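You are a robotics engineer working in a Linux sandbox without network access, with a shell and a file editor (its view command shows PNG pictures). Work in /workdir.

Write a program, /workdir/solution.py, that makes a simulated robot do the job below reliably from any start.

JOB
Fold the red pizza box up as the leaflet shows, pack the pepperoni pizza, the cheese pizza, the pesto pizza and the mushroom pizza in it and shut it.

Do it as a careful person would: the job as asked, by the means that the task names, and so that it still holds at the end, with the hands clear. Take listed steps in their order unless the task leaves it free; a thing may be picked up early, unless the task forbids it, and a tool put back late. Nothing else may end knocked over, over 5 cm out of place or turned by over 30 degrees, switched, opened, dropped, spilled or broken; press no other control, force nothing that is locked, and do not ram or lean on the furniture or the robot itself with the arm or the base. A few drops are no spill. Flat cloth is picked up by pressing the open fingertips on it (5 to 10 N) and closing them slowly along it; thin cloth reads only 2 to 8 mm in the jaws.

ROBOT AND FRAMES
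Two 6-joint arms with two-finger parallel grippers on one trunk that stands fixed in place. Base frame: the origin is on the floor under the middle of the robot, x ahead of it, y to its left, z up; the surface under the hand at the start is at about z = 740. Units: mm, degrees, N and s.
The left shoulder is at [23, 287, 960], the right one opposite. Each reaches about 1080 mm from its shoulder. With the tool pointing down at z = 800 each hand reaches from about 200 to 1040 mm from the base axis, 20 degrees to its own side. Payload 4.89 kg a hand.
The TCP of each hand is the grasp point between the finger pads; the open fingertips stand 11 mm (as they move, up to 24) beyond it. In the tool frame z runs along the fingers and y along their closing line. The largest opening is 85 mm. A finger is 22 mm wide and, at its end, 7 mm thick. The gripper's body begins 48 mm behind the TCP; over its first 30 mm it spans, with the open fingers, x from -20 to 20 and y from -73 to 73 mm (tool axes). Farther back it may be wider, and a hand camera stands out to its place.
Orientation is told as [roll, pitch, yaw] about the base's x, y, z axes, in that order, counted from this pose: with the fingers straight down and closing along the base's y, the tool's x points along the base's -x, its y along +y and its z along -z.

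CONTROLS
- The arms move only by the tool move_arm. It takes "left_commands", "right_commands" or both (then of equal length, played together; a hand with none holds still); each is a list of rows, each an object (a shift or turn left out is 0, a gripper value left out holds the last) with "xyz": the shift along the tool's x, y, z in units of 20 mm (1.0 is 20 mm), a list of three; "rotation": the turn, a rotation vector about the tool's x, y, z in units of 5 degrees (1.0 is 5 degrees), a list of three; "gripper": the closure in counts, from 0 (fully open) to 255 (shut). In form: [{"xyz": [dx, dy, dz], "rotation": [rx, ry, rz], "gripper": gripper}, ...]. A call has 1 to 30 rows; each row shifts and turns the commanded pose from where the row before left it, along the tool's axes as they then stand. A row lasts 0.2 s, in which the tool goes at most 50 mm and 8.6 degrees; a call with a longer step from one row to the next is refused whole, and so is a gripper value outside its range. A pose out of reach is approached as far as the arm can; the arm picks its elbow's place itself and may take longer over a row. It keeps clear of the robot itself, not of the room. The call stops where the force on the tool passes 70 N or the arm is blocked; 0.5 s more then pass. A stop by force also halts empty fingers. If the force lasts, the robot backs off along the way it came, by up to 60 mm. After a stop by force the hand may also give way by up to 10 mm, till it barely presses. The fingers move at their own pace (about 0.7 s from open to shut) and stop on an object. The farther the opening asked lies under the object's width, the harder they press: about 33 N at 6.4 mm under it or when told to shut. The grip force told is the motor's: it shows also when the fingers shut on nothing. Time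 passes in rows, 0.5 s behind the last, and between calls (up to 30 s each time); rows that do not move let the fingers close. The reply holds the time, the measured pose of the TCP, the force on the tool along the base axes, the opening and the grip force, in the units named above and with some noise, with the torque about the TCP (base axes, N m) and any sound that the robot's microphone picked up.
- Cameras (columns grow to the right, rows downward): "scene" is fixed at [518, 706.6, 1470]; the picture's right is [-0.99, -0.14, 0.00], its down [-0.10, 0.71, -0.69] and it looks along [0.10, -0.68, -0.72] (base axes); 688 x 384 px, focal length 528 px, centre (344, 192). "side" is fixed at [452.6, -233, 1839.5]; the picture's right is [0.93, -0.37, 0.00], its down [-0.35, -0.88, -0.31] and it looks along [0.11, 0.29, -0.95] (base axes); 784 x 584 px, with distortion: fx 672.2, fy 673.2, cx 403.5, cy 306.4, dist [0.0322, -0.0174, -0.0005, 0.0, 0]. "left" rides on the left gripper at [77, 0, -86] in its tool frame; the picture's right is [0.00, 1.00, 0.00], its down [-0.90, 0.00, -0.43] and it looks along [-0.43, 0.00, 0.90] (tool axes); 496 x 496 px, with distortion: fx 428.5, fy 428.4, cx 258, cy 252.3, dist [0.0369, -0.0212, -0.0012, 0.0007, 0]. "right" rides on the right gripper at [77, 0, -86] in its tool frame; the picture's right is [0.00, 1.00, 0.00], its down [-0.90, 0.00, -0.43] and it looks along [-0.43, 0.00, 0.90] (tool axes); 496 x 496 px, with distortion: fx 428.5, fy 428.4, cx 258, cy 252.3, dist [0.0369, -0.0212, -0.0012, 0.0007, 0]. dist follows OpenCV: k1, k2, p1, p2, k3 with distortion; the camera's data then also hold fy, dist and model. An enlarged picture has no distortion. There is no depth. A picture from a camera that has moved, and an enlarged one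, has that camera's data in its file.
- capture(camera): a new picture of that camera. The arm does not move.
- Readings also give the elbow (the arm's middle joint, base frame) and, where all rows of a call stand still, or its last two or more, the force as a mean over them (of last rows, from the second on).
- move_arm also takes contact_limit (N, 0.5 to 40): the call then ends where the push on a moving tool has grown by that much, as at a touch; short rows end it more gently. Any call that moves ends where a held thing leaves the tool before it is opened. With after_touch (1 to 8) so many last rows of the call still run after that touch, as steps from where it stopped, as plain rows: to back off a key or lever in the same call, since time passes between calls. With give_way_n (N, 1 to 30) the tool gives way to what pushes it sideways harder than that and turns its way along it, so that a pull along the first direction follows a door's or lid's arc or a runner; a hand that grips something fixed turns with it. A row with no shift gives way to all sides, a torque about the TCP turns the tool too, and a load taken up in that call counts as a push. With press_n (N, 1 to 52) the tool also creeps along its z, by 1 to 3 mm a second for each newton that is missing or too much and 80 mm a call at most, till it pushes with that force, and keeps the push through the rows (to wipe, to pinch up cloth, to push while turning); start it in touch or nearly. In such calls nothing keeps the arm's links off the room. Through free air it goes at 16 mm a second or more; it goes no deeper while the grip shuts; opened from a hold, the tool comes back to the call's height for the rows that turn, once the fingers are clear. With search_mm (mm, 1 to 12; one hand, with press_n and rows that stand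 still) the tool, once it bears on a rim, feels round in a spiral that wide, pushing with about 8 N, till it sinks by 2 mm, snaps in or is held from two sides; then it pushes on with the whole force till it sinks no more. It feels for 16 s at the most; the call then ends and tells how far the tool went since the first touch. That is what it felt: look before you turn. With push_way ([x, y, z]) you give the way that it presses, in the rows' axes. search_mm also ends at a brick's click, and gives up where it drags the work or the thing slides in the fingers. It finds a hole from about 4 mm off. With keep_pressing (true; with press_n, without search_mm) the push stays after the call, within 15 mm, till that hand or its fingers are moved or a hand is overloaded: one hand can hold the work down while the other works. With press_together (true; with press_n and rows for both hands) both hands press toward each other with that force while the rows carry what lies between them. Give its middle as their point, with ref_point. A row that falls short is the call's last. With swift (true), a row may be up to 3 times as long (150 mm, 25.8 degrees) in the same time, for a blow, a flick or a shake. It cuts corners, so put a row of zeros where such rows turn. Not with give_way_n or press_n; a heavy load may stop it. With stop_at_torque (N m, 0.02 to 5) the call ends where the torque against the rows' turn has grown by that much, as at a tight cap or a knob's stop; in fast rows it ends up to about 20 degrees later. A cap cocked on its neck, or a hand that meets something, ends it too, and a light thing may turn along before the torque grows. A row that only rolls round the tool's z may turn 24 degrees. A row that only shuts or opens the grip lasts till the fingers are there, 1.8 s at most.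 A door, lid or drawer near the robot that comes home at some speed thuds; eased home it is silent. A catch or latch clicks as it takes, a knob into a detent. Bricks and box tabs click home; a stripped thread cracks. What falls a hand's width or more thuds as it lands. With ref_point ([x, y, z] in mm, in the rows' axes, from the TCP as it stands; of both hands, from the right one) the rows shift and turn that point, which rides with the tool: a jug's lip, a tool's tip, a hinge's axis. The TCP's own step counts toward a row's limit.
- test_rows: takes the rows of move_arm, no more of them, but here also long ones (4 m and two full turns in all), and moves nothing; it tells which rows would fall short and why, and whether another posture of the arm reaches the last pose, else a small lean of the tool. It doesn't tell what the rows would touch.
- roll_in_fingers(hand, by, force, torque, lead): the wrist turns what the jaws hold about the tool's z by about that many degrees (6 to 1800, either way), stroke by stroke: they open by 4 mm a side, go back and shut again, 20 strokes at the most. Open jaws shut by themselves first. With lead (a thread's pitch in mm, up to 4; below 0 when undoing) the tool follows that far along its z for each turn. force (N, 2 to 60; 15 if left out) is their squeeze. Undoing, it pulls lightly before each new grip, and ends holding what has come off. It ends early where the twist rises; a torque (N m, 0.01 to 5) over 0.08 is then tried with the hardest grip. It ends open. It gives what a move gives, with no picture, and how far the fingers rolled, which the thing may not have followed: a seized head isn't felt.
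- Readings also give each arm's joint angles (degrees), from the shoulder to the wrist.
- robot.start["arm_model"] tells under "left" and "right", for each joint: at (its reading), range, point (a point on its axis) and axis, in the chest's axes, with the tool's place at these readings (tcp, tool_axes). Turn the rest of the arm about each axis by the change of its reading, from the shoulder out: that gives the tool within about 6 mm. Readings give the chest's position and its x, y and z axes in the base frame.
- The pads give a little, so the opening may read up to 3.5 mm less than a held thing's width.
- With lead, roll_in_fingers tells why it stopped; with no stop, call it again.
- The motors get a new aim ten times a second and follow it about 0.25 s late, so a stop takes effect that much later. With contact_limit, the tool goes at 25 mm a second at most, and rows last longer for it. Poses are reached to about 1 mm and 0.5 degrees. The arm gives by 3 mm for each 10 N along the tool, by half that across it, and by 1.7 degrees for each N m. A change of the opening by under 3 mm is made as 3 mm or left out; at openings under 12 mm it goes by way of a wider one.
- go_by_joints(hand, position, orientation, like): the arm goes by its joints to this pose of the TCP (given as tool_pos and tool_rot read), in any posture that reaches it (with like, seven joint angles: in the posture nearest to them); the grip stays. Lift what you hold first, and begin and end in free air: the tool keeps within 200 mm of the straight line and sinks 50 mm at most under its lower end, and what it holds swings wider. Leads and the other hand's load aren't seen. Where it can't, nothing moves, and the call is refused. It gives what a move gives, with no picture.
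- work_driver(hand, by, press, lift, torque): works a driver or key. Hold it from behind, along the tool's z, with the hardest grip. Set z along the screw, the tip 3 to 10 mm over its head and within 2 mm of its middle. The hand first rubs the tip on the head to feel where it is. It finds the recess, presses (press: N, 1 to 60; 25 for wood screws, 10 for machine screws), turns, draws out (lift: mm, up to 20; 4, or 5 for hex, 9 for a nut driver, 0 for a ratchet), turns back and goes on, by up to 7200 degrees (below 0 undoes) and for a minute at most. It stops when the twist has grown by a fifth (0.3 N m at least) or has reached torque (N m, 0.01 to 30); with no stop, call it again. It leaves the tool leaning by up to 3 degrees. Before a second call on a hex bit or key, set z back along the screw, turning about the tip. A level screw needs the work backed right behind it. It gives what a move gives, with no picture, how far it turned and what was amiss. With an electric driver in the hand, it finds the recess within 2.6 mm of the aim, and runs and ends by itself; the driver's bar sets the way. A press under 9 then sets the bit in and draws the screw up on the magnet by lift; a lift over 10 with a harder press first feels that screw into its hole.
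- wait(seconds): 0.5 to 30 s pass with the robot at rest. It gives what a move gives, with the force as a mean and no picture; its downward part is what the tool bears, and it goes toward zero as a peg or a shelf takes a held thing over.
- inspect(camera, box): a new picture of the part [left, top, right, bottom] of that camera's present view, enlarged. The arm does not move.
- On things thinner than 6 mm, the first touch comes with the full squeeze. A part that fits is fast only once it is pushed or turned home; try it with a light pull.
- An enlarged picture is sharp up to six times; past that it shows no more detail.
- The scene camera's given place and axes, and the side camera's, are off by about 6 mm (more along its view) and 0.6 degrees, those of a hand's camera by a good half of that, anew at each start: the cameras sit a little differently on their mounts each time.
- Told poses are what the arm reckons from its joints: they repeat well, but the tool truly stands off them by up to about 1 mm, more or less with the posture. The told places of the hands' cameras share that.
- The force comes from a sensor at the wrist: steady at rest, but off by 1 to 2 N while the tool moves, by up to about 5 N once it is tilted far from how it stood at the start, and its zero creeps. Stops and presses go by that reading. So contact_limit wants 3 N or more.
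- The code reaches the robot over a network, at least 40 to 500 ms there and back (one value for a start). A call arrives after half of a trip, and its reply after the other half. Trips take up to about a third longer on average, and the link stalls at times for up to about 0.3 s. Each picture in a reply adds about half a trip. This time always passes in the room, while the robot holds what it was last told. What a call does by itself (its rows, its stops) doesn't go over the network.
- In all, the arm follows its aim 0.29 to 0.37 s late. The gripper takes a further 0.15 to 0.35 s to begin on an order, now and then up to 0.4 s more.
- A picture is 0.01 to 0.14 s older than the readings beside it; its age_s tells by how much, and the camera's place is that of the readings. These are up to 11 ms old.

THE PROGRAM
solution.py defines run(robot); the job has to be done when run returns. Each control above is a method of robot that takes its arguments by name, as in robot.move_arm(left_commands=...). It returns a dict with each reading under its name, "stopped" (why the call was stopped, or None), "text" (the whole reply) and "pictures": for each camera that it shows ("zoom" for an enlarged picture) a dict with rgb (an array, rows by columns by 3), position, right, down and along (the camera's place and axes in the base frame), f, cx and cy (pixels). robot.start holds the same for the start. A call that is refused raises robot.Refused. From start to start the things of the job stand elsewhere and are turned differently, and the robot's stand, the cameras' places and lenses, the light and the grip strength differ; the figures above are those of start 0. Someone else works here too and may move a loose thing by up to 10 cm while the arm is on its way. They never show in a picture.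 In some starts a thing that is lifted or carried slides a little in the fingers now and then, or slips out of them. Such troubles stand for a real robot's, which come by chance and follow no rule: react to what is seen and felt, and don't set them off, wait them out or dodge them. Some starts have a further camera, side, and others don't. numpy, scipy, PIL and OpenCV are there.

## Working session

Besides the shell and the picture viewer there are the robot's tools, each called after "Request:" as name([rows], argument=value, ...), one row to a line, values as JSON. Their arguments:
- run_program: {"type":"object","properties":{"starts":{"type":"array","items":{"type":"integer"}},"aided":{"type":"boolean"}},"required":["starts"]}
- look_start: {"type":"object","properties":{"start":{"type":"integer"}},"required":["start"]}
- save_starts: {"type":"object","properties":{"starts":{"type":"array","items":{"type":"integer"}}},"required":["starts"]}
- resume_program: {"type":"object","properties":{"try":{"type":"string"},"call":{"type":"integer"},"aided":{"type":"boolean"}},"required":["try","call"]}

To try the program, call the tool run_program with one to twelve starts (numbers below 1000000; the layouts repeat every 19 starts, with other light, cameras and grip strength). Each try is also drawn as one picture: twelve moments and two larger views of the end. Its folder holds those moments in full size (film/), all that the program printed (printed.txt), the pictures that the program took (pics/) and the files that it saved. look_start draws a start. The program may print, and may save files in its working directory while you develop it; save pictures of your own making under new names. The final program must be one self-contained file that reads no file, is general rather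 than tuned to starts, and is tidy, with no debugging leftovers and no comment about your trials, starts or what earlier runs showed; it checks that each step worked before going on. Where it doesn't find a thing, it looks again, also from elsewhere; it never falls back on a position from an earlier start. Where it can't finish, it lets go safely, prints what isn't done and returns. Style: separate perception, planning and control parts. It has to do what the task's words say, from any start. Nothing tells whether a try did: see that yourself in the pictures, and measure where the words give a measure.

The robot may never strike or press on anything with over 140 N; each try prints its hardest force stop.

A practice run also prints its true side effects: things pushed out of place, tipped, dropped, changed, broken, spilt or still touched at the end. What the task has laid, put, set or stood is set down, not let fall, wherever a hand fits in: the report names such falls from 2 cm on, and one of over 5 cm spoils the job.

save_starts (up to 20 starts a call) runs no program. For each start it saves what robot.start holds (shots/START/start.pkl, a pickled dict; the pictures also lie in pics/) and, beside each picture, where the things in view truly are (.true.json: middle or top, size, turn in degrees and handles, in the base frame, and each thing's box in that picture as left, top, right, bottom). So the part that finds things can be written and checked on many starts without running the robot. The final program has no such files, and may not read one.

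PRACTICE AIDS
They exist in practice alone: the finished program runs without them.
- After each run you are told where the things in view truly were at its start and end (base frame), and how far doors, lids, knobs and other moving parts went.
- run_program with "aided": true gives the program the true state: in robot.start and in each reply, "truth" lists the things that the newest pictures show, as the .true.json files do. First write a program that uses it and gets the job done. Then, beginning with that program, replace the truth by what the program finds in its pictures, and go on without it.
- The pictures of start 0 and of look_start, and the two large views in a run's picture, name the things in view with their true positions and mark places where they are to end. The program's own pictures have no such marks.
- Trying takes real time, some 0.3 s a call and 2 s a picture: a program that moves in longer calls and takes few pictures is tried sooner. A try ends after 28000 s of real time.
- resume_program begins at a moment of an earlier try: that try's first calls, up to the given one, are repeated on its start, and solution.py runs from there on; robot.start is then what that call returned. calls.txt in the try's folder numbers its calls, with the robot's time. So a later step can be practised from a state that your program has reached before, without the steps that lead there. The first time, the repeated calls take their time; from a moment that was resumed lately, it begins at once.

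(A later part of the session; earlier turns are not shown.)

```bash
cd /workdir && cat src/40_planning.py src/50_control.py
```

```text
# ======================================================================================
# Planning: where to look
# ======================================================================================

SHOULDERS = {hand: vec(60, 420 * OWN_SIDE[hand], 960) for hand in HANDS}
PARKED = {"left": Pose(vec(480, 450, 1100), DOWN), "right": Pose(vec(480, -330, 1100), DOWN)}
WRIST_BEHIND, WRIST_REACH = 265.0, 875.0

# Spots on the table (x, y) for the left and the right camera; later rounds look elsewhere.
SURVEYS = (((500, 200), (500, -250)), ((650, 60), (680, -380)), ((420, 380), (400, -120)))

# Views that tell a camera's seat: the spot along the blank, distance, yaw and tilt.
SEAT_VIEWS = ((-40, 330, -75, 5), (180, 330, -75, 20), (70, 460, 0, 15),
              (180, 330, 75, 5), (-40, 330, 75, 20), (70, 380, 0, -10))


def wrist_span(hand, pose):
    return pose.pos - WRIST_BEHIND * pose.rot[:, 2] - SHOULDERS[hand]


def within_reach(hand, pose):
    """The pose, drawn back level toward the shoulder where it is too far from it."""
    span = wrist_span(hand, pose)
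    allowed = np.sqrt(WRIST_REACH ** 2 - span[2] ** 2)
    excess = max(0.0, 1.0 - allowed / np.linalg.norm(span[:2]))
    return pose._replace(pos=pose.pos - excess * span * [1, 1, 0])


def view_from(hand, target, distance, yaw=0.0, tilt=15.0, opening=85.0):
    return within_reach(hand, camera_pose(target, distance, yaw, tilt, opening))


# ======================================================================================
# Planning: sliding the flat blank to where both hands can work on it
# ======================================================================================

# The blank is caged by two shut grippers, across its diagonal: the left one in the notch
# between back ear and wing, the right one in the corner between front ear and inner wall.
CAGE = {"left": vec(-106.0, 138.8, -1.6), "right": vec(91.0, -142.6, -1.6)}
CAGE_ENTRY = {"left": vec(-20.0, 10.0, 0.0), "right": vec(12.0, -12.0, 0.0)}


def plan_slide(chart, box):
    """Frames that take the blank, clear of other things, to lie with its lid to the left."""
    clearance, rim, start = chart.clearance(box), MARK_POINT[::3], box.frame

    def crowding(frame, wanted):
        room = ndimage.map_coordinates(clearance, chart.cells(frame.to_base(rim)).T, order=1)
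        lack = np.maximum(wanted - room, 0.0)
        return lack.max() ** 2 + np.mean(lack ** 2)

    wish = vec(590.0, 40.0, start.origin[2])
    places = [Frame(wish + [x, y, 0], 0.0) for x in range(-20, 31, 10) for y in range(-20, 141, 10)]
    goal = min(places, key=lambda frame: crowding(frame, 55.0) + np.linalg.norm(frame.origin - wish))
    swing = np.clip(wrap(-start.yaw), -115.0, 115.0)
    middle = vec(0, 70, 0)
    first, last = start.to_base(middle), goal.to_base(middle)

    def route(detour, count):
        frames = []
        for part in np.linspace(0.0, 1.0, count + 1)[1:]:
            yaw = start.yaw + part * swing
            at = first + part * (last - first) + np.sin(np.pi * part) * detour
            frames.append(Frame(at - turn(Z, yaw) @ middle, yaw))
        return frames

    detours = [vec(x, y, 0) for x in range(-80, 81, 20) for y in range(-80, 141, 20)]
    return route(min(detours, key=lambda detour: np.linalg.norm(detour) + sum(
        crowding(frame, 35.0) for frame in route(detour, 16))), 36)


def cage_pose(frame, hand, grip, out=0.0, up=0.0):
    """A hand in the cage (out = 0) or clear of it (out = 1); grip is from plan_cage."""
    flank, spin = grip
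    spot = (CAGE[hand] + out * CAGE_ENTRY[hand]) * [flank, 1, 1] + up * Z
    return frame.place(spot, turn(Z, spin) @ DOWN, opening=SHUT)


def plan_cage(route):
    """Of the two diagonals the one that stretches the arms less, and the grippers' turn."""
    spin = 0.0 if abs(wrap(route[0].yaw)) < 125.0 else 180.0
    return min(((1, spin), (-1, spin)), key=lambda grip: max(
        np.linalg.norm(wrist_span(hand, cage_pose(frame, hand, grip))) for frame in route for hand in HANDS))


# ======================================================================================
# Planning: the folds, in the box's frame
# ======================================================================================

def leaning(hand, lean):
    """Tool axes with the camera on the hand's own side and the body leaning out to it."""
    return turn(X, -lean * OWN_SIDE[hand]) @ turn(Z, -90 * OWN_SIDE[hand]) @ DOWN


def pin_pose(frame, hand, y, height):
    """The shut fingers leaning over the spot on the floor that they pin down."""
    return frame.place((0, y + OWN_SIDE[hand] * 0.65 * max(height - 10, 0), height),
                       leaning(hand, 35), fingertip(FINGER_HALF), SHUT)


class EdgeLift:
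    """Lifts a flat panel by pushing a finger against its edge and leaning it in under.

    edge is where the finger pushes and outward that edge's normal; the edge lies length
    along way from the crease that is to bend.
    """

    def __init__(self, frame, edge, outward, rot, way, length):
        self.frame, self.edge, self.outward, self.rot = frame, vec(*edge, 0), vec(*outward, 0), rot
        self.way, self.length = vec(*way, 0), length
        self.corner = fingertip() - FINGER_HALF * (rot.T @ self.outward)

    def _swing(self, angle):
        c, s = cos_sin(angle)
        return (c - 1.0) * self.way + s * Z

    def beside(self, gap, height):
        return self.frame.place(self.edge + gap * self.outward + height * Z, self.rot, self.corner, SHUT)

    def raised(self, angle):
        edge = self.edge + self.length * self._swing(angle)
        lean = turn(np.cross(Z, self.outward), np.clip(1.8 * (edge[2] - 1.0), 0.0, 35.0))
        return self.frame.place(edge, lean @ self.rot, self.corner - Z, SHUT, 4.0)

    def left_off(self, angle):
        """The finger drawn straight out from the raised edge."""
        pose = self.raised(angle)
        return pose._replace(pos=pose.pos + 14.0 * self.push_back(angle))

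    def push_back(self, angle):
        """The way in which the edge pushes back on the finger."""
        return self.frame.axes @ (self.outward + (self.outward @ self.way) * self._swing(angle))

    def gap(self, corner):
        """How far outside the flat edge the finger's corner stands."""
        return (self.frame.to_local(corner) - self.edge) @ self.outward


def side_lift(frame, s):
    return EdgeLift(frame, (s * (SIDE_X + SIDE_HEIGHT), -10), (s, 0), DOWN, (s, 0), SIDE_HEIGHT)


def front_lift(frame):
    return EdgeLift(frame, (0, -173), (0, -1), leaning("right", 0), (0, -1), 173 - WALL_Y)


def back_lift(frame):
    return EdgeLift(frame, (-LID_HALF - WING_WIDTH, WALL_Y + 95), (-1, 0), DOWN, (0, 1), 95.0)


def side_pose(frame, s, angle, y=45.0, up=0.0):
    """The finger behind the side (s: +1 right, -1 left) that is bent by angle."""
    c, sine = cos_sin(angle)
    if angle <= 90:
        x, z = SIDE_HEIGHT * c + SKIN * sine, max(SIDE_HEIGHT * sine - 17, 1.0)
    else:
        x, z = 33 * c + SKIN * sine, SKIN + 33 * sine - SKIN * c
    return frame.place((s * (SIDE_X + x), y, z + up), DOWN, fingertip(s * FINGER_HALF), SHUT)


def ear_pose(frame, s, end, angle, height=14.0):
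    """The finger behind the ear (end: +1 back, -1 front) that is bent by angle."""
    c, sine = cos_sin(angle)
    along, behind = vec(-s * sine, end * c, 0), vec(s * c, end * sine, 0)
    bulk = max(FINGER_HALF * abs(c) + 5.8 * abs(sine), 7 * abs(c) + 12.7 * abs(sine))
    at = vec(s * SIDE_X, end * EAR_Y, height) + (30 if end > 0 else 33) * along + (SKIN + bulk) * behind
    return frame.place(at, DOWN, opening=SHUT)


def front_pose(frame, y, z, step=6.0):
    return frame.place((0, y, z), leaning("right", 0), fingertip(-FINGER_HALF), SHUT, step)


def front_roll_path(frame):
    """Stands the raised front wall up, then rolls its top and its inner half over the ears.

    Breaking the top's crease pushes the ears in, so the wall is let back once to free them.
    """
    top = SKIN + WALL_HEIGHT

    def stand(angles):
        return [front_pose(frame, -WALL_Y - SKIN - 86.5 * c, min(86.5 * s - 10, 75))
                for c, s in map(cos_sin, angles)]

    def tip_over(angles):
        return [front_pose(frame, -WALL_Y + 38 * s - SKIN * c, top + 38 * c + SKIN * s, 4.0)
                for c, s in map(cos_sin, angles)]

    hang = [front_pose(frame, INNER_WALL_Y + 2 * FINGER_HALF + 26 * c + SKIN * s, top - 26 * s + SKIN * c, 2.0)
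            for c, s in map(cos_sin, range(0, 76, 15))]
    return (stand(range(20, 91, 10)) + tip_over((15, 30, 45, 60, 75, 45, 15)) + stand((90, 80, 80, 80, 90))
            + tip_over(range(15, 91, 15)) + hang)


def wall_pinch_pose(frame, y, z, opening, tilt=0.0, asked=None, step=None):
    """The open gripper astride the front wall, given by the tip of its outer finger."""
    return frame.place((0, y, z), turn(X, tilt) @ DOWN, fingertip(0, -1, opening),
                       opening if asked is None else asked, step)


def wall_gather_path(frame):
    """With one finger behind the front wall, the other sweeps the inner half down to it."""
    path = []
    for angle, radius in ((10, 27), (20, 27), (30, 28), (40, 30), (50, 32), (60, 34), (65, 36)):
        c, s = cos_sin(angle)
        tilt = max(0.0, 25.0 * (1.0 - angle / 60.0))
        y, z = INNER_WALL_Y + radius * c + SKIN * s, SKIN + WALL_HEIGHT - radius * s + SKIN * c
        opening = (y + 88.0) / cos_sin(tilt)[0]
        path.append(wall_pinch_pose(frame, -88, z - opening * cos_sin(tilt)[1], opening, tilt))
    return path


def lid_carry_pose(frame, radius, angle):
    """The leaning finger under the lid, which stands out straight from the back wall."""
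    c, s = cos_sin(angle)
    return frame.place((0, WALL_Y + SKIN + radius * c, radius * s), leaning("left", 45),
                       fingertip(-FINGER_HALF), SHUT)


def lid_axes(slope):
    """The ways along the lid, and out of its inner face, when it stands at this slope."""
    c, s = cos_sin(slope)
    return vec(0, c, s), vec(0, -s, c)


def lid_crease(slope):
    """The middle of the lid's crease; it rides on the back wall, which stops upright."""
    return vec(0, WALL_Y, SKIN) + WALL_HEIGHT * lid_axes(min(slope, 90.0))[0]


def wing_pose(frame, s, slope, at, roll, opening, tool_point=None, tilt=0.0):
    """The gripper reaching down along the lid at the crease of a wing.

    at: outward from the crease, out of the lid's face, and up the lid.
    roll: the angle of the closing line from the outward way.
    """
    along, face = lid_axes(slope)
    c, sine = cos_sin(roll)
    closing = c * s * X + sine * face
    rot = turn(X, -tilt) @ np.column_stack([np.cross(closing, along), -closing, -along])
    point = lid_crease(slope) + (LID_HALF + at[0]) * s * X + at[1] * face + at[2] * along
    return frame.place(point, rot, fingertip(0, 0, opening) if tool_point is None else tool_point, opening)


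def wing_pinch_pose(frame, s, slope, angle, opening=3.0, up=126.0, radius=24.0):
    """The fingers on both faces of a wing that is bent by angle."""
    c, sine = cos_sin(angle)
    pose = wing_pose(frame, s, slope, (radius * c, radius * sine, up), 90 + angle, opening)
    return pose._replace(opening=SHUT) if opening <= 3.0 else pose


WING_STRADDLE = 19.0    # how far in from the wing's crease the lower finger backs the lid


def wing_straddle_pose(frame, s, slope, out, height, roll, opening, up=128.0):
    """The open gripper astride lid and wing, given by the corner of its lower finger."""
    return wing_pose(frame, s, slope, (out, height, up), roll, opening,
                     fingertip(s * FINGER_HALF, 1, opening), tilt=8.0)


def wing_squeeze_path(frame, s, slope):
    """With one finger under the lid, the other's corner sweeps the wing over by its face."""
    path = []
    for c, sine in map(cos_sin, (50, 65, 80, 95, 110, 125, 135)):
        across = vec(26 * c + SKIN * sine + WING_STRADDLE, 26 * sine - SKIN * c + SKIN)
        roll = min(90.0, np.degrees(np.arctan2(across[1], across[0])))
        path += [wing_straddle_pose(frame, s, slope, -WING_STRADDLE, -SKIN, roll, np.linalg.norm(across))] * 3
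    return path


def flap_pinch_pose(frame, slope, angle, opening=3.0, radius=9.0, raised=0.0):
    """The fingers on both faces of the flap that is bent by angle; the lid dips meanwhile."""
    slope = slope - 8.0 * angle / 90.0 + raised
    along, face = lid_axes(slope)
    c, s = cos_sin(angle)
    way, closing = c * along + s * face, c * face - s * along
    pose = frame.place(lid_crease(slope) + LID_LENGTH * along + radius * way,
                       np.column_stack([np.cross(closing, way), -closing, -way]),
                       fingertip(0, 0, opening), opening)
    return pose._replace(opening=SHUT) if opening <= 3.0 else pose


def lid_push_pose(frame, slope, up, off=SKIN):
    """The leaning finger on the lid's outer face, this far up from the lid's crease."""
    along, face = lid_axes(slope)
    rot = leaning("left", 45)
    corner = FINGER_HALF * np.clip(5.0 * (rot.T @ face)[0], -1.0, 1.0)
    return frame.place(lid_crease(slope) + up * along - off * face, rot, fingertip(corner), SHUT)


def back_stop_pose(frame, y, z):
    return frame.place((0, y, z), leaning("left", 20), fingertip(-FINGER_HALF), SHUT)


def front_hold_pose(frame, y, z):
    return frame.place((0, y, z), leaning("right", 18), opening=SHUT)


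def lid_press_pose(frame, gap, up, opening, tilt=8.0, off=0.0):
    """The open gripper's rear finger on the lid, which stands gap degrees short of level."""
    along, face = lid_axes(180.0 - gap)
    return frame.place(lid_crease(90.0) + up * along - (SKIN + off) * face, turn(X, tilt) @ DOWN,
                       fingertip(0, 1, opening), opening)


def flap_tuck_pose(frame, gap, angle, inward=0.0, opening=50.0, radius=18.0):
    """The front finger bends the flap in to angle while the rear one keeps the lid down."""
    along, face = lid_axes(180.0 - gap)
    c, s = cos_sin(angle)
    out, below = radius * c + SKIN * s, radius * s - SKIN * c
    tilt = np.degrees(np.arcsin((below + SKIN) / opening)) - gap
    return frame.place(lid_crease(90.0) + (LID_LENGTH + out) * along + below * face + inward * Y,
                       turn(X, tilt) @ DOWN, fingertip(0, -1, opening), opening)


# ======================================================================================
# Planning: the pizzas
# ======================================================================================

PLACES = {"pepperoni": (31, 33), "cheese": (-31, 33), "pesto": (31, -29), "mushroom": (-31, -29)}
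PIZZA_SEARCH = ((0, -360), (0, -40), (-200, -480), (200, -480), (-200, -150), (200, -150), (0, 380))
PICK_OPENING, HOLD_OPENING, FREE_OPENING = 68.0, 48.0, 64.0
LOW, HIGH = 35.0, 56.0  # heights at which a pizza is carried over the tray and over the box's wall
GRIP_DEPTH = 13.0       # how far below a pizza's top the fingertips reach


def pizza_pose(top, yaw, above=0.0, opening=None, step=None):
    """The fingers round a pizza whose top's middle is this far above top."""
    return Pose(top + (above - GRIP_DEPTH + tip_reach(PIZZA_WIDTH)) * Z, turn(Z, yaw) @ DOWN, opening, step)


def plan_grip(is_free, top, liked, failed):
    """The yaw near liked, and away from those that failed, at which both fingers find room."""
    patch = vec(*[(x, y, -PIZZA_HEIGHT) for x in range(-14, 15, 4) for y in range(30, 45, 2)])

    def cost(yaw):
        room = min(is_free(top + patch @ turn(Z, yaw + side).T).mean() for side in (0, 180))
        return abs(yaw - liked) / 1500.0 + 0.2 * sum(abs(wrap(2 * (yaw - other))) < 50 for other in failed) - room

    return min(liked + np.arange(-90.0, 90.0, 10.0), key=cost)


def carry_path(frame, top, yaw, place):
    """Takes a pizza to above its place, high only where it has to clear the front wall."""
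    def at(point, bottom, turned):
        return pizza_pose(vec(*point[:2], frame.origin[2] + PIZZA_HEIGHT), turned, bottom, step=25.0)

    placed = frame.yaw + 45.0
    gate = frame.to_base((frame.to_local(place)[0], -140, 0))
    if frame.to_local(top)[1] > -140:
        return [at(top, HIGH, yaw), at(place, HIGH, placed)]
    return [at(top, LOW, yaw), at(gate, LOW, placed), at(gate, HIGH, placed), at(place, HIGH, placed)]
# ======================================================================================
# Control
# ======================================================================================

# mm a newton: away from the shoulder, across that, and up.
COMPLIANCE = vec((0.40, 0.0, 0.12), (0.0, 0.35, 0.0), (0.12, 0.0, 0.58))
CREEP = 1.5             # mm a row at which a finger meets or rubs hard things without a knock


class Arms:
    """Moves the hands through poses in the base frame and keeps the newest readings."""

    def __init__(self, robot):
        self.robot = robot
        self.reading = robot.start
        self.clicks = 0
        self.aim = {hand: self.pose(hand) for hand in HANDS}
        self.unloaded = {hand: np.zeros(3) for hand in HANDS}
        self.loads = {}         # the force that each pressing hand is to bear

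    def pose(self, hand):
        rot = Rotation.from_euler("xyz", self.reading[hand + "_tool_rot"], degrees=True)
        return Pose(vec(*self.reading[hand + "_tool_pos"]), rot.as_matrix() @ DOWN)

    def point(self, hand, tool_point):
        pose = self.pose(hand)
        return pose.pos + pose.rot @ tool_point

    def force(self, hand):
        """The force on the tool, counted from the last zero_force."""
        raw = self.reading.get(hand + "_mean force", self.reading[hand + "_force"])
        return vec(*raw) - self.unloaded[hand]

    def zero_force(self, hand):
        self.unloaded[hand] = self.unloaded[hand] + self.force(hand)

    def opening(self, hand):
        return self.reading[hand + "_grip_width"]

    def wait(self, seconds):
        self.reading = self.robot.wait(seconds=seconds)

    def picture(self, camera):
        return self.robot.capture(camera=camera)["pictures"][camera]

    def move(self, hand, path, **options):
        self.move_together({hand: path}, **options)

    def move_together(self, paths, **options):
        stopped = self._run(paths, **options)
        if stopped:
            raise Trouble("the arm was stopped (%s)" % stopped)

    def touch(self, hand, pose, limit=3.0, step=CREEP):
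        """Moves toward pose until the hand meets something; tells whether it did."""
        return self._run({hand: [pose]}, step=step, settle=0, contact_limit=limit) is not None

    def nudge(self, hand, shift, step=6.0, **options):
        aim = self.aim[hand]
        self.move(hand, [Pose(aim.pos + shift, aim.rot, step=step)], **options)

    def grip(self, hand, opening):
        self.move(hand, [self.aim[hand]._replace(opening=opening)], settle=5)

    def give(self, hand, force):
        """How far the arm gives to a force on the tool."""
        out = (self.aim[hand].pos - SHOULDERS[hand]) * [1, 1, 0]
        axes = np.column_stack([out, np.cross(Z, out)]) / np.linalg.norm(out)
        axes = np.column_stack([axes, Z])
        return axes @ COMPLIANCE @ axes.T @ force

    def against(self, hand, pose, force):
        """The aim at which the hand stands at pose while this force acts on it."""
        return pose._replace(pos=pose.pos - self.give(hand, force))

    def bear(self, hand, force):
        """Loads a hand that is in touch until this force acts on it, and keeps it pressing."""
        for _ in range(4):
            missing = force - self.force(hand)
            if np.linalg.norm(missing) < 2.5:
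                break
            self.nudge(hand, -self.give(hand, missing), step=4.0, settle=4)
        self.move(hand, [], settle=4, press_n=float(force[2]), keep_pressing=True,
                  push_way=(self.aim[hand].rot.T @ -Z).tolist())
        self.loads[hand] = force

    def unload(self, hand):
        """Takes the load off a pressing hand and lifts it clear."""
        self.loads.pop(hand, None)
        self.nudge(hand, self.give(hand, self.force(hand)) + 10.0 * Z)
        self.anchor(hand)

    def anchor(self, hand):
        """Counts further moves from where the hand is read to stand."""
        self.aim[hand] = Pose(self.pose(hand).pos, self.aim[hand].rot)

    def _run(self, paths, step=40.0, settle=2, knocks=3, **options):
        """Runs each hand through its poses.  Returns why it stopped early, or None.

        Slow work that a knock has stopped is taken up again at a crawl.
        """
        todo = self._fill_in(paths, step)
        for hand, poses in todo.items():
            poses += [poses[-1] if poses else self.aim[hand]] * settle
        count = len(poses)
        done = 0
        while done < count:
            rows = {hand + "_commands": self._rows(hand, poses[done:done + 30])
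                    for hand, poses in todo.items()}
            self.reading = self.robot.move_arm(**rows, **options)
            text, stopped = self.reading["text"], self.reading["stopped"]
            self.clicks += sum(line.count("click") for line in text.split("\n") if "heard" in line)
            if not stopped and "out of reach" not in text:
                done += 30
                continue
            if stopped and "as much as was asked" in stopped:
                for hand in todo:
                    self.anchor(hand)
                return stopped
            self.aim.update({hand: self.pose(hand) for hand in todo})
            if not (row := re.search(r"stopped in row (\d+)", stopped or "")):
                return stopped or "out of reach"
            done += int(row.group(1))
            if "left the tool" in stopped:
                continue
            rest = {hand: poses[max(done - 3, 0):] for hand, poses in todo.items()}
            pace = max(np.linalg.norm(poses[0].pos - poses[:2][-1].pos) for poses in rest.values())
            if options or not knocks or pace > 8.0:
                return stopped
            for hand in set(self.loads) - set(todo):
                self.bear(hand, self.loads[hand])
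            return self._run(rest, 1.0, 0, knocks - 1)
        return None

    def _fill_in(self, paths, step):
        """Cuts paths of equal length into poses one row apart, keeping the hands in step."""
        poses = {hand: [] for hand in paths}
        starts = [self.aim[hand] for hand in paths]
        for goals in zip(*paths.values()):
            legs = [(goal.pos - start.pos, Rotation.from_matrix(start.rot.T @ goal.rot).as_rotvec())
                    for start, goal in zip(starts, goals)]
            count = max(max(np.linalg.norm(shift) / (goal.step or step), np.degrees(np.linalg.norm(swing)) / 7.0)
                        for goal, (shift, swing) in zip(goals, legs))
            for hand, start, goal, (shift, swing) in zip(paths, starts, goals, legs):
                poses[hand] += [Pose(start.pos + part * shift,
                                     start.rot @ Rotation.from_rotvec(part * swing).as_matrix(), goal.opening)
                                for part in sweep(0.0, 1.0, 1.0 / max(count, 1.0))]
            starts = goals
        return poses

    def _rows(self, hand, poses):
        rows = []
        for pose in poses:
            last = self.aim[hand]
            shift = last.rot.T @ (pose.pos - last.pos)
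            swing = Rotation.from_matrix(last.rot.T @ pose.rot).as_rotvec(degrees=True)
            shift *= min(1.0, 49.0 / max(np.linalg.norm(shift), 1e-9))
            swing *= min(1.0, 8.5 / max(np.linalg.norm(swing), 1e-9))
            rows.append({"xyz": (shift / 20.0).tolist(), "rotation": (swing / 5.0).tolist()})
            if pose.opening is not None:
                rows[-1]["gripper"] = int(np.clip(round((85.0 - pose.opening) * 3.0), 0, 255))
            self.aim[hand] = Pose(last.pos + last.rot @ shift,
                                  last.rot @ Rotation.from_rotvec(swing, degrees=True).as_matrix())
        return rows
```

```bash
cd /workdir && sed -n 1,420p src/60_job.py
```

```text
# ======================================================================================
# The job
# ======================================================================================

TRIES = 3
TABLE_HEIGHT = 740.0
SIDES = {"right side": 1, "left side": -1}
WINGS = {"left wing": -1, "right wing": 1}
EAR_FLARE = -10.0       # how the ears stand once their side has been bent over
OPEN_LIDS = [{"back wall": wall, "lid": lid} for wall, lid in ((45, 0), (50, 40), (90, 20), (90, 55))]
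PIN_FORCE, LIGHT_PIN_FORCE = 48.0, 30.0


class Job:
    """The steps of the leaflet, each followed by a look or a feel whether it worked."""

    def __init__(self, robot):
        self.arms = Arms(robot)
        self.seats = {hand: np.zeros(6) for hand in HANDS}
        self.table = TABLE_HEIGHT
        self.box = None
        self.views = []         # the views of the last look at the box
        self.pizzas = {}        # where each pizza was last seen or held
        self.carrying = False
        self.pins = {}          # the hands that press on the box, and the y at which they do

    @property
    def frame(self):
        return self.box.frame

    # ---- looking ----------------------------------------------------------------------

    def view(self, hand, pose=None):
        if pose is not None:
            self.arms.move(hand, [pose])
        return View(self.arms.picture(hand), self.seats[hand])

    def park(self, hand):
        self.arms.move(hand, [PARKED[hand]])

    def survey(self):
        """Finds the flat blank and charts the table around it."""
        views = []
        for spots in SURVEYS:
            self.arms.move_together({hand: [view_from(hand, vec(*spot, self.table), 600.0, tilt=10.0)]
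                                     for hand, spot in zip(HANDS, spots)})
            views += [self.view(hand) for hand in HANDS]
            chart = TableMap(views, self.table)
            self.box, seen = chart.find_blank()
            if seen > 0.75:
                return chart
        raise Trouble("the flat box is not to be seen")

    def learn_seat(self, hand):
        """Fits the flat blank and the seat of the hand's camera to views from all round."""
        views = [self.view(hand, view_from(hand, self.frame.to_base((0, y, 0)), distance, yaw, tilt))
                 for y, distance, yaw, tilt in SEAT_VIEWS]
        fit = fit_box(views, rough_fit(views[2:3], self.box), learn_seat=True)
        if min(fit.support) < 25 or sum(fit.support) < 400:
            return False
        self.box, self.seats[hand] = fit.box, fit.seat
        return True

    def look(self, hand, y, creases=(), distance=380.0, tilt=15.0, loose=True, guesses=()):
        """Brings the bends of these creases, and the place of a loose box, up to date.

        guesses are sets of bends to try besides the noted ones.
        """
        views = []
        for shift, yaw, more in ((0, 0, 0), (30, -25, -15), (-20, 25, 10)):
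            target = self.frame.to_base((0, y + OWN_SIDE[hand] * shift, 0))
            views.append(self.view(hand, view_from(hand, target, distance, self.frame.yaw + yaw, tilt + more)))
            rough = max((rough_fit(views, Box(self.frame, {**self.box.bends, **guess}), creases, loose)
                         for guess in ({}, *guesses)), key=lambda box: agreement(views, box))
            fit = fit_box(views, rough, creases, loose)
            if max(fit.support) > 40 and fit.spread[:3].max() < 0.6:
                seen = {name: fit.box.bends[name] for name, spread in zip(creases, fit.spread[3:]) if spread < 10.0}
                self.box, self.views = Box(fit.box.frame, {**self.box.bends, **seen}), views
                return
        raise Trouble("the box is not to be made out")

    def looks_bent(self, crease, unbent):
        """Whether the last look shows the crease as it is noted rather than at unbent."""
        other = Box(self.frame, {**self.box.bends, crease: unbent})
        return agreement(self.views, self.box) >= agreement(self.views, other)

    # ---- pinning ----------------------------------------------------------------------

    def pin(self, hand, y, force):
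        """Presses the box's floor onto the table with the hand's shut fingers."""
        arms = self.arms
        arms.move(hand, [pin_pose(self.frame, hand, y, height) for height in (200, 50, 9)])
        arms.zero_force(hand)
        self.pins[hand] = y
        if not arms.touch(hand, pin_pose(self.frame, hand, y, -5), 4.0):
            raise Trouble("the box's floor was not felt")
        arms.bear(hand, force * Z)

    def unpin(self, hand):
        self.arms.unload(hand)
        y = self.pins.pop(hand)
        self.arms.move(hand, [pin_pose(self.frame, hand, y, height) for height in (25, 70, 200)])
        self.park(hand)

    # ---- laying the blank ready -------------------------------------------------------

    def lay_ready(self):
        """Slides the blank to lie across the table with its lid to the left."""
        for _ in range(TRIES + 2):
            chart = self.survey()
            self.park("right")
            if self.learn_seat("left") and self.slide(plan_slide(chart, self.box)):
                self.park("left")
                if self.learn_seat("right"):
                    self.park("right")
                    if self.learn_seat("left") and abs(wrap(self.frame.yaw)) < 6.0:
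                        return
        raise Trouble("the flat box could not be laid ready")

    def slide(self, route):
        """Leads the caged blank along route, unless it no longer lies where it was seen."""
        arms, start, grip = self.arms, self.frame, plan_cage(route)

        def go(frames, out, up, **options):
            arms.move_together({hand: [cage_pose(frame, hand, grip, out, up) for frame in frames]
                                for hand in HANDS}, **options)

        for hand in HANDS:
            arms.move(hand, [within_reach(hand, cage_pose(start, hand, grip, 1, 200)),
                             cage_pose(start, hand, grip, 1, 60)])
        fit = fit_box([self.view("left")], self.box)
        in_place = fit.support[0] > 15 and np.linalg.norm(fit.box.frame.origin - start.origin) < 6.0
        if in_place:
            go([start], 1, 12)
            for hand in HANDS:
                arms.touch(hand, cage_pose(start, hand, grip, 1, -8))
            go([start] + route, 0, 0, step=CREEP)
            self.box = Box(route[-1])
            go([self.frame], 0.5, 4, step=CREEP, settle=0)
        go([self.frame], 0.5, 150)
        return in_place

    # ---- folding ----------------------------------------------------------------------

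    def lift(self, hand, lift, thrust, angle):
        """Raises a flat panel by its edge; returns the load that the finger bore at the end."""
        arms = self.arms
        arms.move(hand, [lift.beside(6, 90), lift.beside(6, 6)])
        arms.zero_force(hand)
        arms.touch(hand, lift.beside(6, -4))
        arms.move(hand, [arms.against(hand, lift.raised(0), 6.0 * lift.push_back(0) + Z)._replace(step=CREEP)])
        felt = arms.force(hand) @ lift.push_back(0) > 2.0
        lift.edge = lift.edge + (lift.gap(arms.point(hand, lift.corner)) if felt else -3.0) * lift.outward
        arms.move(hand, [arms.against(hand, lift.raised(a), thrust * lift.push_back(a) + (a == 0) * Z)
                         for a in (0, 0, 0, *sweep(0, angle, 4.0))])
        loaded = arms.force(hand)
        arms.move(hand, [lift.left_off(angle)])
        return np.linalg.norm(loaded - arms.force(hand))

    def fold_sides(self):
        arms = self.arms
        self.pin("right", -28, PIN_FORCE)
        self.look("left", 90)
        for name, s in SIDES.items():
            for attempt in range(TRIES + 1):
                flat = self.box.bends.get(name, 0.0) < 14.0
                if flat and self.lift("left", side_lift(self.frame, s), 16.0 + 3.0 * attempt, 55) < 3.5:
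                    self.look("left", 90, [side for side in SIDES if side in self.box.bends or side == name])
                    continue
                beside = [self.frame.place((s * 128, 45, z), DOWN, fingertip(s * FINGER_HALF)) for z in (55, 2)]
                arms.move("left", beside + [side_pose(self.frame, s, a) for a in sweep(16, 156, 6)])
                arms.wait(8.0)
                arms.move("left", [side_pose(self.frame, s, a) for a in sweep(156, 70, 8)]
                          + [self.frame.place((s * 120, 45, 100), DOWN)])
                ears = [name.replace("side", ear) for ear in ("back ear", "front ear")]
                self.box.bends.update({name: 87.0, **dict.fromkeys(ears, EAR_FLARE)})
                self.look("left", 90, [side for side in SIDES if side in self.box.bends])
                if self.box.bends[name] > 75.0:
                    break
            else:
                raise Trouble("the %s does not stay up" % name)

    def fold_ears(self, hand, end):
        """Bends both ears at one end in so far that they spring back to square."""
        todo = {side.replace("side", "back ear" if end > 0 else "front ear"): s for side, s in SIDES.items()}
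        for _ in range(TRIES):
            for name, s in todo.items():
                self.arms.move(hand, [ear_pose(self.frame, s, end, -40, height) for height in (100, 14)]
                               + [ear_pose(self.frame, s, end, a) for a in sweep(-40, 153, 8)])
                self.arms.wait(8.0)
                self.arms.move(hand, [ear_pose(self.frame, s, end, a) for a in sweep(153, 75, 10)]
                               + [ear_pose(self.frame, s, end, 75, 100)])
                self.box.bends[name] = 90.0
            self.look(hand, 85 * end, list(SIDES))
            todo = {name: s for name, s in todo.items() if not self.looks_bent(name, EAR_FLARE)}
            if not todo:
                return
        raise Trouble("an ear does not stay in")

    def fold_back_ears(self):
        self.arms.bear("right", LIGHT_PIN_FORCE * Z)
        self.fold_ears("left", 1)

    def fold_front_ears(self):
        self.unpin("right")
        self.look("left", 60, list(SIDES))
        self.pin("left", 28, LIGHT_PIN_FORCE)
        self.look("right", -85, list(SIDES))
        self.fold_ears("right", -1)

    def roll_front_wall(self):
        arms = self.arms
        for s in SIDES.values():
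            arms.move("right", [side_pose(self.frame, s, a, -45, up) for a, up in
                                ((60, 80), (60, 0), (80, 0), (93, 0), (93, 0), (93, 0), (60, 0), (60, 80))])
        arms.bear("left", PIN_FORCE * Z)
        for attempt in range(TRIES + 1):
            if self.box.bends.get("front wall", 0.0) < 13.0:
                self.lift("right", front_lift(self.frame), 12.0 + 2.0 * attempt, 55)
                self.arms.move("right", [front_pose(self.frame, -180, 150, 30.0)], settle=0)
                self.box.bends["front wall"] = 20.0
                self.look("right", -110, ["front wall"], tilt=0.0, loose=False)
                if self.box.bends["front wall"] < 13.0:
                    continue
            arms.move("right", [front_pose(self.frame, -180, z, 30.0) for z in (100, 10)]
                      + front_roll_path(self.frame))
            arms.wait(5.0)
            arms.move("right", [front_pose(self.frame, y, z, 10.0) for y, z in ((-35, 40), (-45, 70), (-60, 110))])
            self.box.bends.update({"front wall": 52.0, "wall top": 56.0, "inner wall": 34.0})
            self.look("right", -85, ["front wall"], loose=False)
            if self.box.bends["front wall"] > 40.0:
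                return
        raise Trouble("the front wall does not stay up")

    def lock_front_wall(self):
        """Pinches the wall's halves together over the ears and presses its tabs home."""
        arms, frame = self.arms, self.frame
        arms.bear("left", LIGHT_PIN_FORCE * Z)
        arms.clicks = 0
        for _ in range(TRIES):
            arms.move("right", [wall_pinch_pose(frame, -125, z, 70, 25) for z in (100, 28)])
            arms.move("right", [wall_pinch_pose(frame, y, z, 70, 25, step=6.0) for y, z in ((-105, 30), (-88, 33))])
            arms.move("right", [wall_pinch_pose(frame, -88, 34, w, 25) for w in (62, 54, 46, 40, 37)])
            arms.move("right", wall_gather_path(frame))
            for z, opening, asked in ((7, 25, 25), (8, 19, 17), (9.5, 15, 11), (11, 11, SHUT), (12, 9.7, SHUT),
                                      (9, 9.7, SHUT)):
                arms.move("right", [wall_pinch_pose(frame, -87.5, z, opening, asked=asked)], settle=4)
            arms.grip("right", 30.0)
            arms.nudge("right", 90.0 * Z, 40.0)
            for x in (0, -45, 45):
                self.press_wall_top(x)
                if arms.clicks >= 2:
                    self.box.bends.update(dict.fromkeys(["front wall", "wall top", "inner wall", *SIDES], 90.0))
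                    return
        raise Trouble("the front wall's tabs did not click home")

    def press_wall_top(self, x):
        above, top = (self.frame.place((x, -81.5, z), DOWN, opening=SHUT) for z in (70, 43.5))
        self.arms.move("right", [above, top._replace(pos=top.pos + 7 * Z)])
        self.arms.move("right", [self.arms.against("right", top, force * Z) for force in range(4, 29, 4)])
        self.arms.move("right", [top._replace(step=6.0), above])

    def look_at_lid(self, creases=()):
        self.look("left", 140, ["back wall", "lid", *SIDES, *creases], 450.0)
        return self.box.bends["back wall"] + self.box.bends["lid"]

    def raise_back_wall(self):
        """Creases the back wall by the lid, which is left standing out at a slope."""
        arms = self.arms
        self.park("right")
        self.unpin("left")
        self.look("right", 0, list(SIDES), 420.0)
        self.pin("right", 60, PIN_FORCE)
        slope = self.look_at_lid()
        for attempt in range(2 * TRIES):
            if slope < 8.0:
                self.lift("left", back_lift(self.frame), min(12.0 + 2.0 * attempt, 16.0), 54)
                arms.move("left", [self.frame.place((-150, 170, 200), DOWN)])
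                self.box.bends["back wall"] = 20.0
            else:
                arms.move("left", [lid_carry_pose(self.frame, r, a) for r, a in ((300, 50), (280, 20), (260, 5), (215, 5))])
                arms.move("left", [lid_carry_pose(self.frame, 215, a) for a in (*sweep(5, 84, 6), 88, 92, 96, 100)])
                arms.wait(6.0)
                arms.move("left", [lid_carry_pose(self.frame, 215, a) for a in sweep(100, 36, 8)]
                          + [lid_carry_pose(self.frame, 280, 36), lid_carry_pose(self.frame, 330, 55)])
                self.box.bends["back wall"] = 42.0
            slope = self.look_at_lid()
            if slope > 34.0:
                arms.bear("right", LIGHT_PIN_FORCE * Z)
                return
        raise Trouble("the back wall does not stay up")

    def behind_lid(self, x):
        return self.frame.place((x, 330, 260), turn(X, -45) @ DOWN)

    def fold_wing(self, name, s):
        """Rolls the wing up between the fingers, then squeezes it over onto the lid."""
        arms = self.arms
        slope = self.look_at_lid([wing for wing in WINGS if wing in self.box.bends])
        for _ in range(TRIES + 1):
            frame, bend = self.frame, self.box.bends.get(name, 0.0)
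            arms.move("left", [self.behind_lid(100 * s)], settle=0)
            if bend < 35.0:
                arms.move("left", [wing_pinch_pose(frame, s, slope, 0, 70, up) for up in (230, 124)])
                arms.move("left", [wing_pinch_pose(frame, s, slope, 0)], settle=6)
                if arms.opening("left") > 1.0:
                    arms.move("left", [wing_pinch_pose(frame, s, slope, a) for a in sweep(0, 100, 7)])
                    arms.wait(3.0)
                    arms.move("left", [wing_pinch_pose(frame, s, slope, a) for a in sweep(100, 58, 7)])
                    bend = 56.0
                arms.move("left", [wing_pinch_pose(frame, s, slope, bend, 24)], settle=4)
                arms.move("left", [wing_pinch_pose(frame, s, slope, bend, 24, 170),
                                   wing_pinch_pose(frame, s, slope, bend, 24, 190, 60)])
            else:
                def astride(out, height, roll, opening, up=128.0, raised=0.0):
                    return wing_straddle_pose(frame, s, slope + raised, out, height, roll, opening, up)

                def backing(roll, opening):
                    return astride(-WING_STRADDLE, -SKIN, roll, opening, raised=5.0)

                arms.move("left", [astride(30, -20, 40, 72, 190), astride(30, -20, 40, 72),
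                                   astride(-WING_STRADDLE, -20, 40, 72)])
                arms.move("left", [backing(40, 72)])
                arms.move("left", wing_squeeze_path(frame, s, slope + 5.0))
                for asked in (14.0, 10.0, 6.0):
                    if arms.opening("left") > 13.0:
                        arms.move("left", [backing(90, 13.0)._replace(opening=asked)], settle=5)
                arms.wait(8.0)
                bend = 96.0 if arms.opening("left") < 15.0 else 75.0
                arms.move("left", [backing(90, opening) for opening in (20, 30, 40, 50, 50, 50)]
                          + [astride(-WING_STRADDLE, -10, 90, 66), astride(40, -10, 90, 66),
                             astride(40, -10, 90, 66, 200)])
            arms.move("left", [self.behind_lid(100 * s)], settle=0)
            self.box.bends[name] = bend
            slope = self.look_at_lid([wing for wing in WINGS if wing in self.box.bends])
            if self.box.bends[name] > 90.0:
                return
        raise Trouble("the %s does not stay in" % name)

    def fold_wings(self):
        for name, s in WINGS.items():
            self.fold_wing(name, s)

    def fold_flap(self):
        """Creases the flap just enough to go in, so that it stays springy."""
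        arms = self.arms
        for _ in range(TRIES):
            frame, slope = self.frame, self.box.bends["back wall"] + self.box.bends["lid"]
            arms.move("left", [self.behind_lid(0)] + [flap_pinch_pose(frame, slope, 0, 70, r) for r in (50, 9)])
            arms.move("left", [flap_pinch_pose(frame, slope, 0)], settle=6)
            if arms.opening("left") > 1.0:
                arms.move("left", [flap_pinch_pose(frame, slope, a) for a in sweep(0, 100, 7)])
                arms.wait(3.0)
                arms.move("left", [flap_pinch_pose(frame, slope, a, raised=0.3 * (100 - a)) for a in sweep(100, 56, 7)]
                          + [flap_pinch_pose(frame, slope, 56, raised=5)])
                self.box.bends["flap"] = 56.0
            bend = self.box.bends.get("flap", 0.0)
            arms.move("left", [flap_pinch_pose(frame, slope, bend, 30, raised=bend / 11)], settle=4)
            arms.move("left", [flap_pinch_pose(frame, slope, bend, 30, 80, raised=bend / 11)])
            self.look_at_lid(["flap", *WINGS])
            if self.box.bends["flap"] > 35.0:
                return
        raise Trouble("the lid's flap does not stay bent")

    # ---- packing ----------------------------------------------------------------------

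    def sight_pizzas(self, spot, distance, span):
        """Looks straight down on a spot and notes the pizzas that lie round it."""
        level = vec(*spot[:2], self.table + TRAY_FLOOR + PIZZA_HEIGHT)
        view = self.view("right", view_from("right", level, distance, tilt=25.0))
        found = find_pizzas(view, level, span)
        self.pizzas.update(found)
        return view, found

    def find_pizza(self, name):
        """A close view from straight above the named pizza, and the middle of its top."""
        spots = [self.frame.to_base((x, y, 0)) for x, y in PIZZA_SEARCH]
        for spot in spots + [None]:
            for _ in range(TRIES):
                if name not in self.pizzas:
                    break
                guess = self.pizzas.pop(name)
                view, found = self.sight_pizzas(guess, 260.0, 130.0)
                if name in found and np.linalg.norm((found[name] - guess)[:2]) < 30.0:
                    return view, found[name]
            if spot is not None:
                self.sight_pizzas(spot, 520.0, 280.0)
        raise Trouble("the %s pizza is not to be seen" % name)

    def in_box(self, points, margin=0.0):
        return np.abs(self.frame.to_local(points)[..., :2]).max(axis=-1) < -INNER_WALL_Y - margin

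    def plan_pick(self, name, view, top, failed):
        """The pizza's top at its true height, and the yaw at which to take it."""
        ground, floor = (("card", CARD) if self.in_box(top) else
                         ("tray", TRAY_FLOOR) if on_tray(view, top) else ("table", 0.0))

        def is_free(points):
            free = self.in_box(points, 3.0) if ground == "card" else view.shows(ground, points)
            for other in set(self.pizzas) - {name}:
                free &= np.linalg.norm((points - self.pizzas[other])[:, :2], axis=1) > PIZZA_WIDTH / 2.0
            return free

        top = vec(*top[:2], self.table + floor + PIZZA_HEIGHT)
        return top, plan_grip(is_free, top, self.frame.yaw + 45.0, failed)

    def pick(self, top, yaw):
        """Takes the pizza by its rim; tells whether it is in the fingers."""
        arms = self.arms
        arms.move("right", [pizza_pose(top, yaw, above, PICK_OPENING) for above in (70.0, 22.0)])
        arms.anchor("right")
        if arms.touch("right", pizza_pose(top, yaw), 5.0, 2.5):
            arms.nudge("right", 0.5 * Z)
        if arms.pose("right").pos[2] < pizza_pose(top, yaw, GRIP_DEPTH - 2.5).pos[2]:
            arms.grip("right", 56.0)
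            arms.grip("right", HOLD_OPENING)
            if self.holds_pizza():
                return True
        self.leave_pizza(PICK_OPENING)
        return False
```

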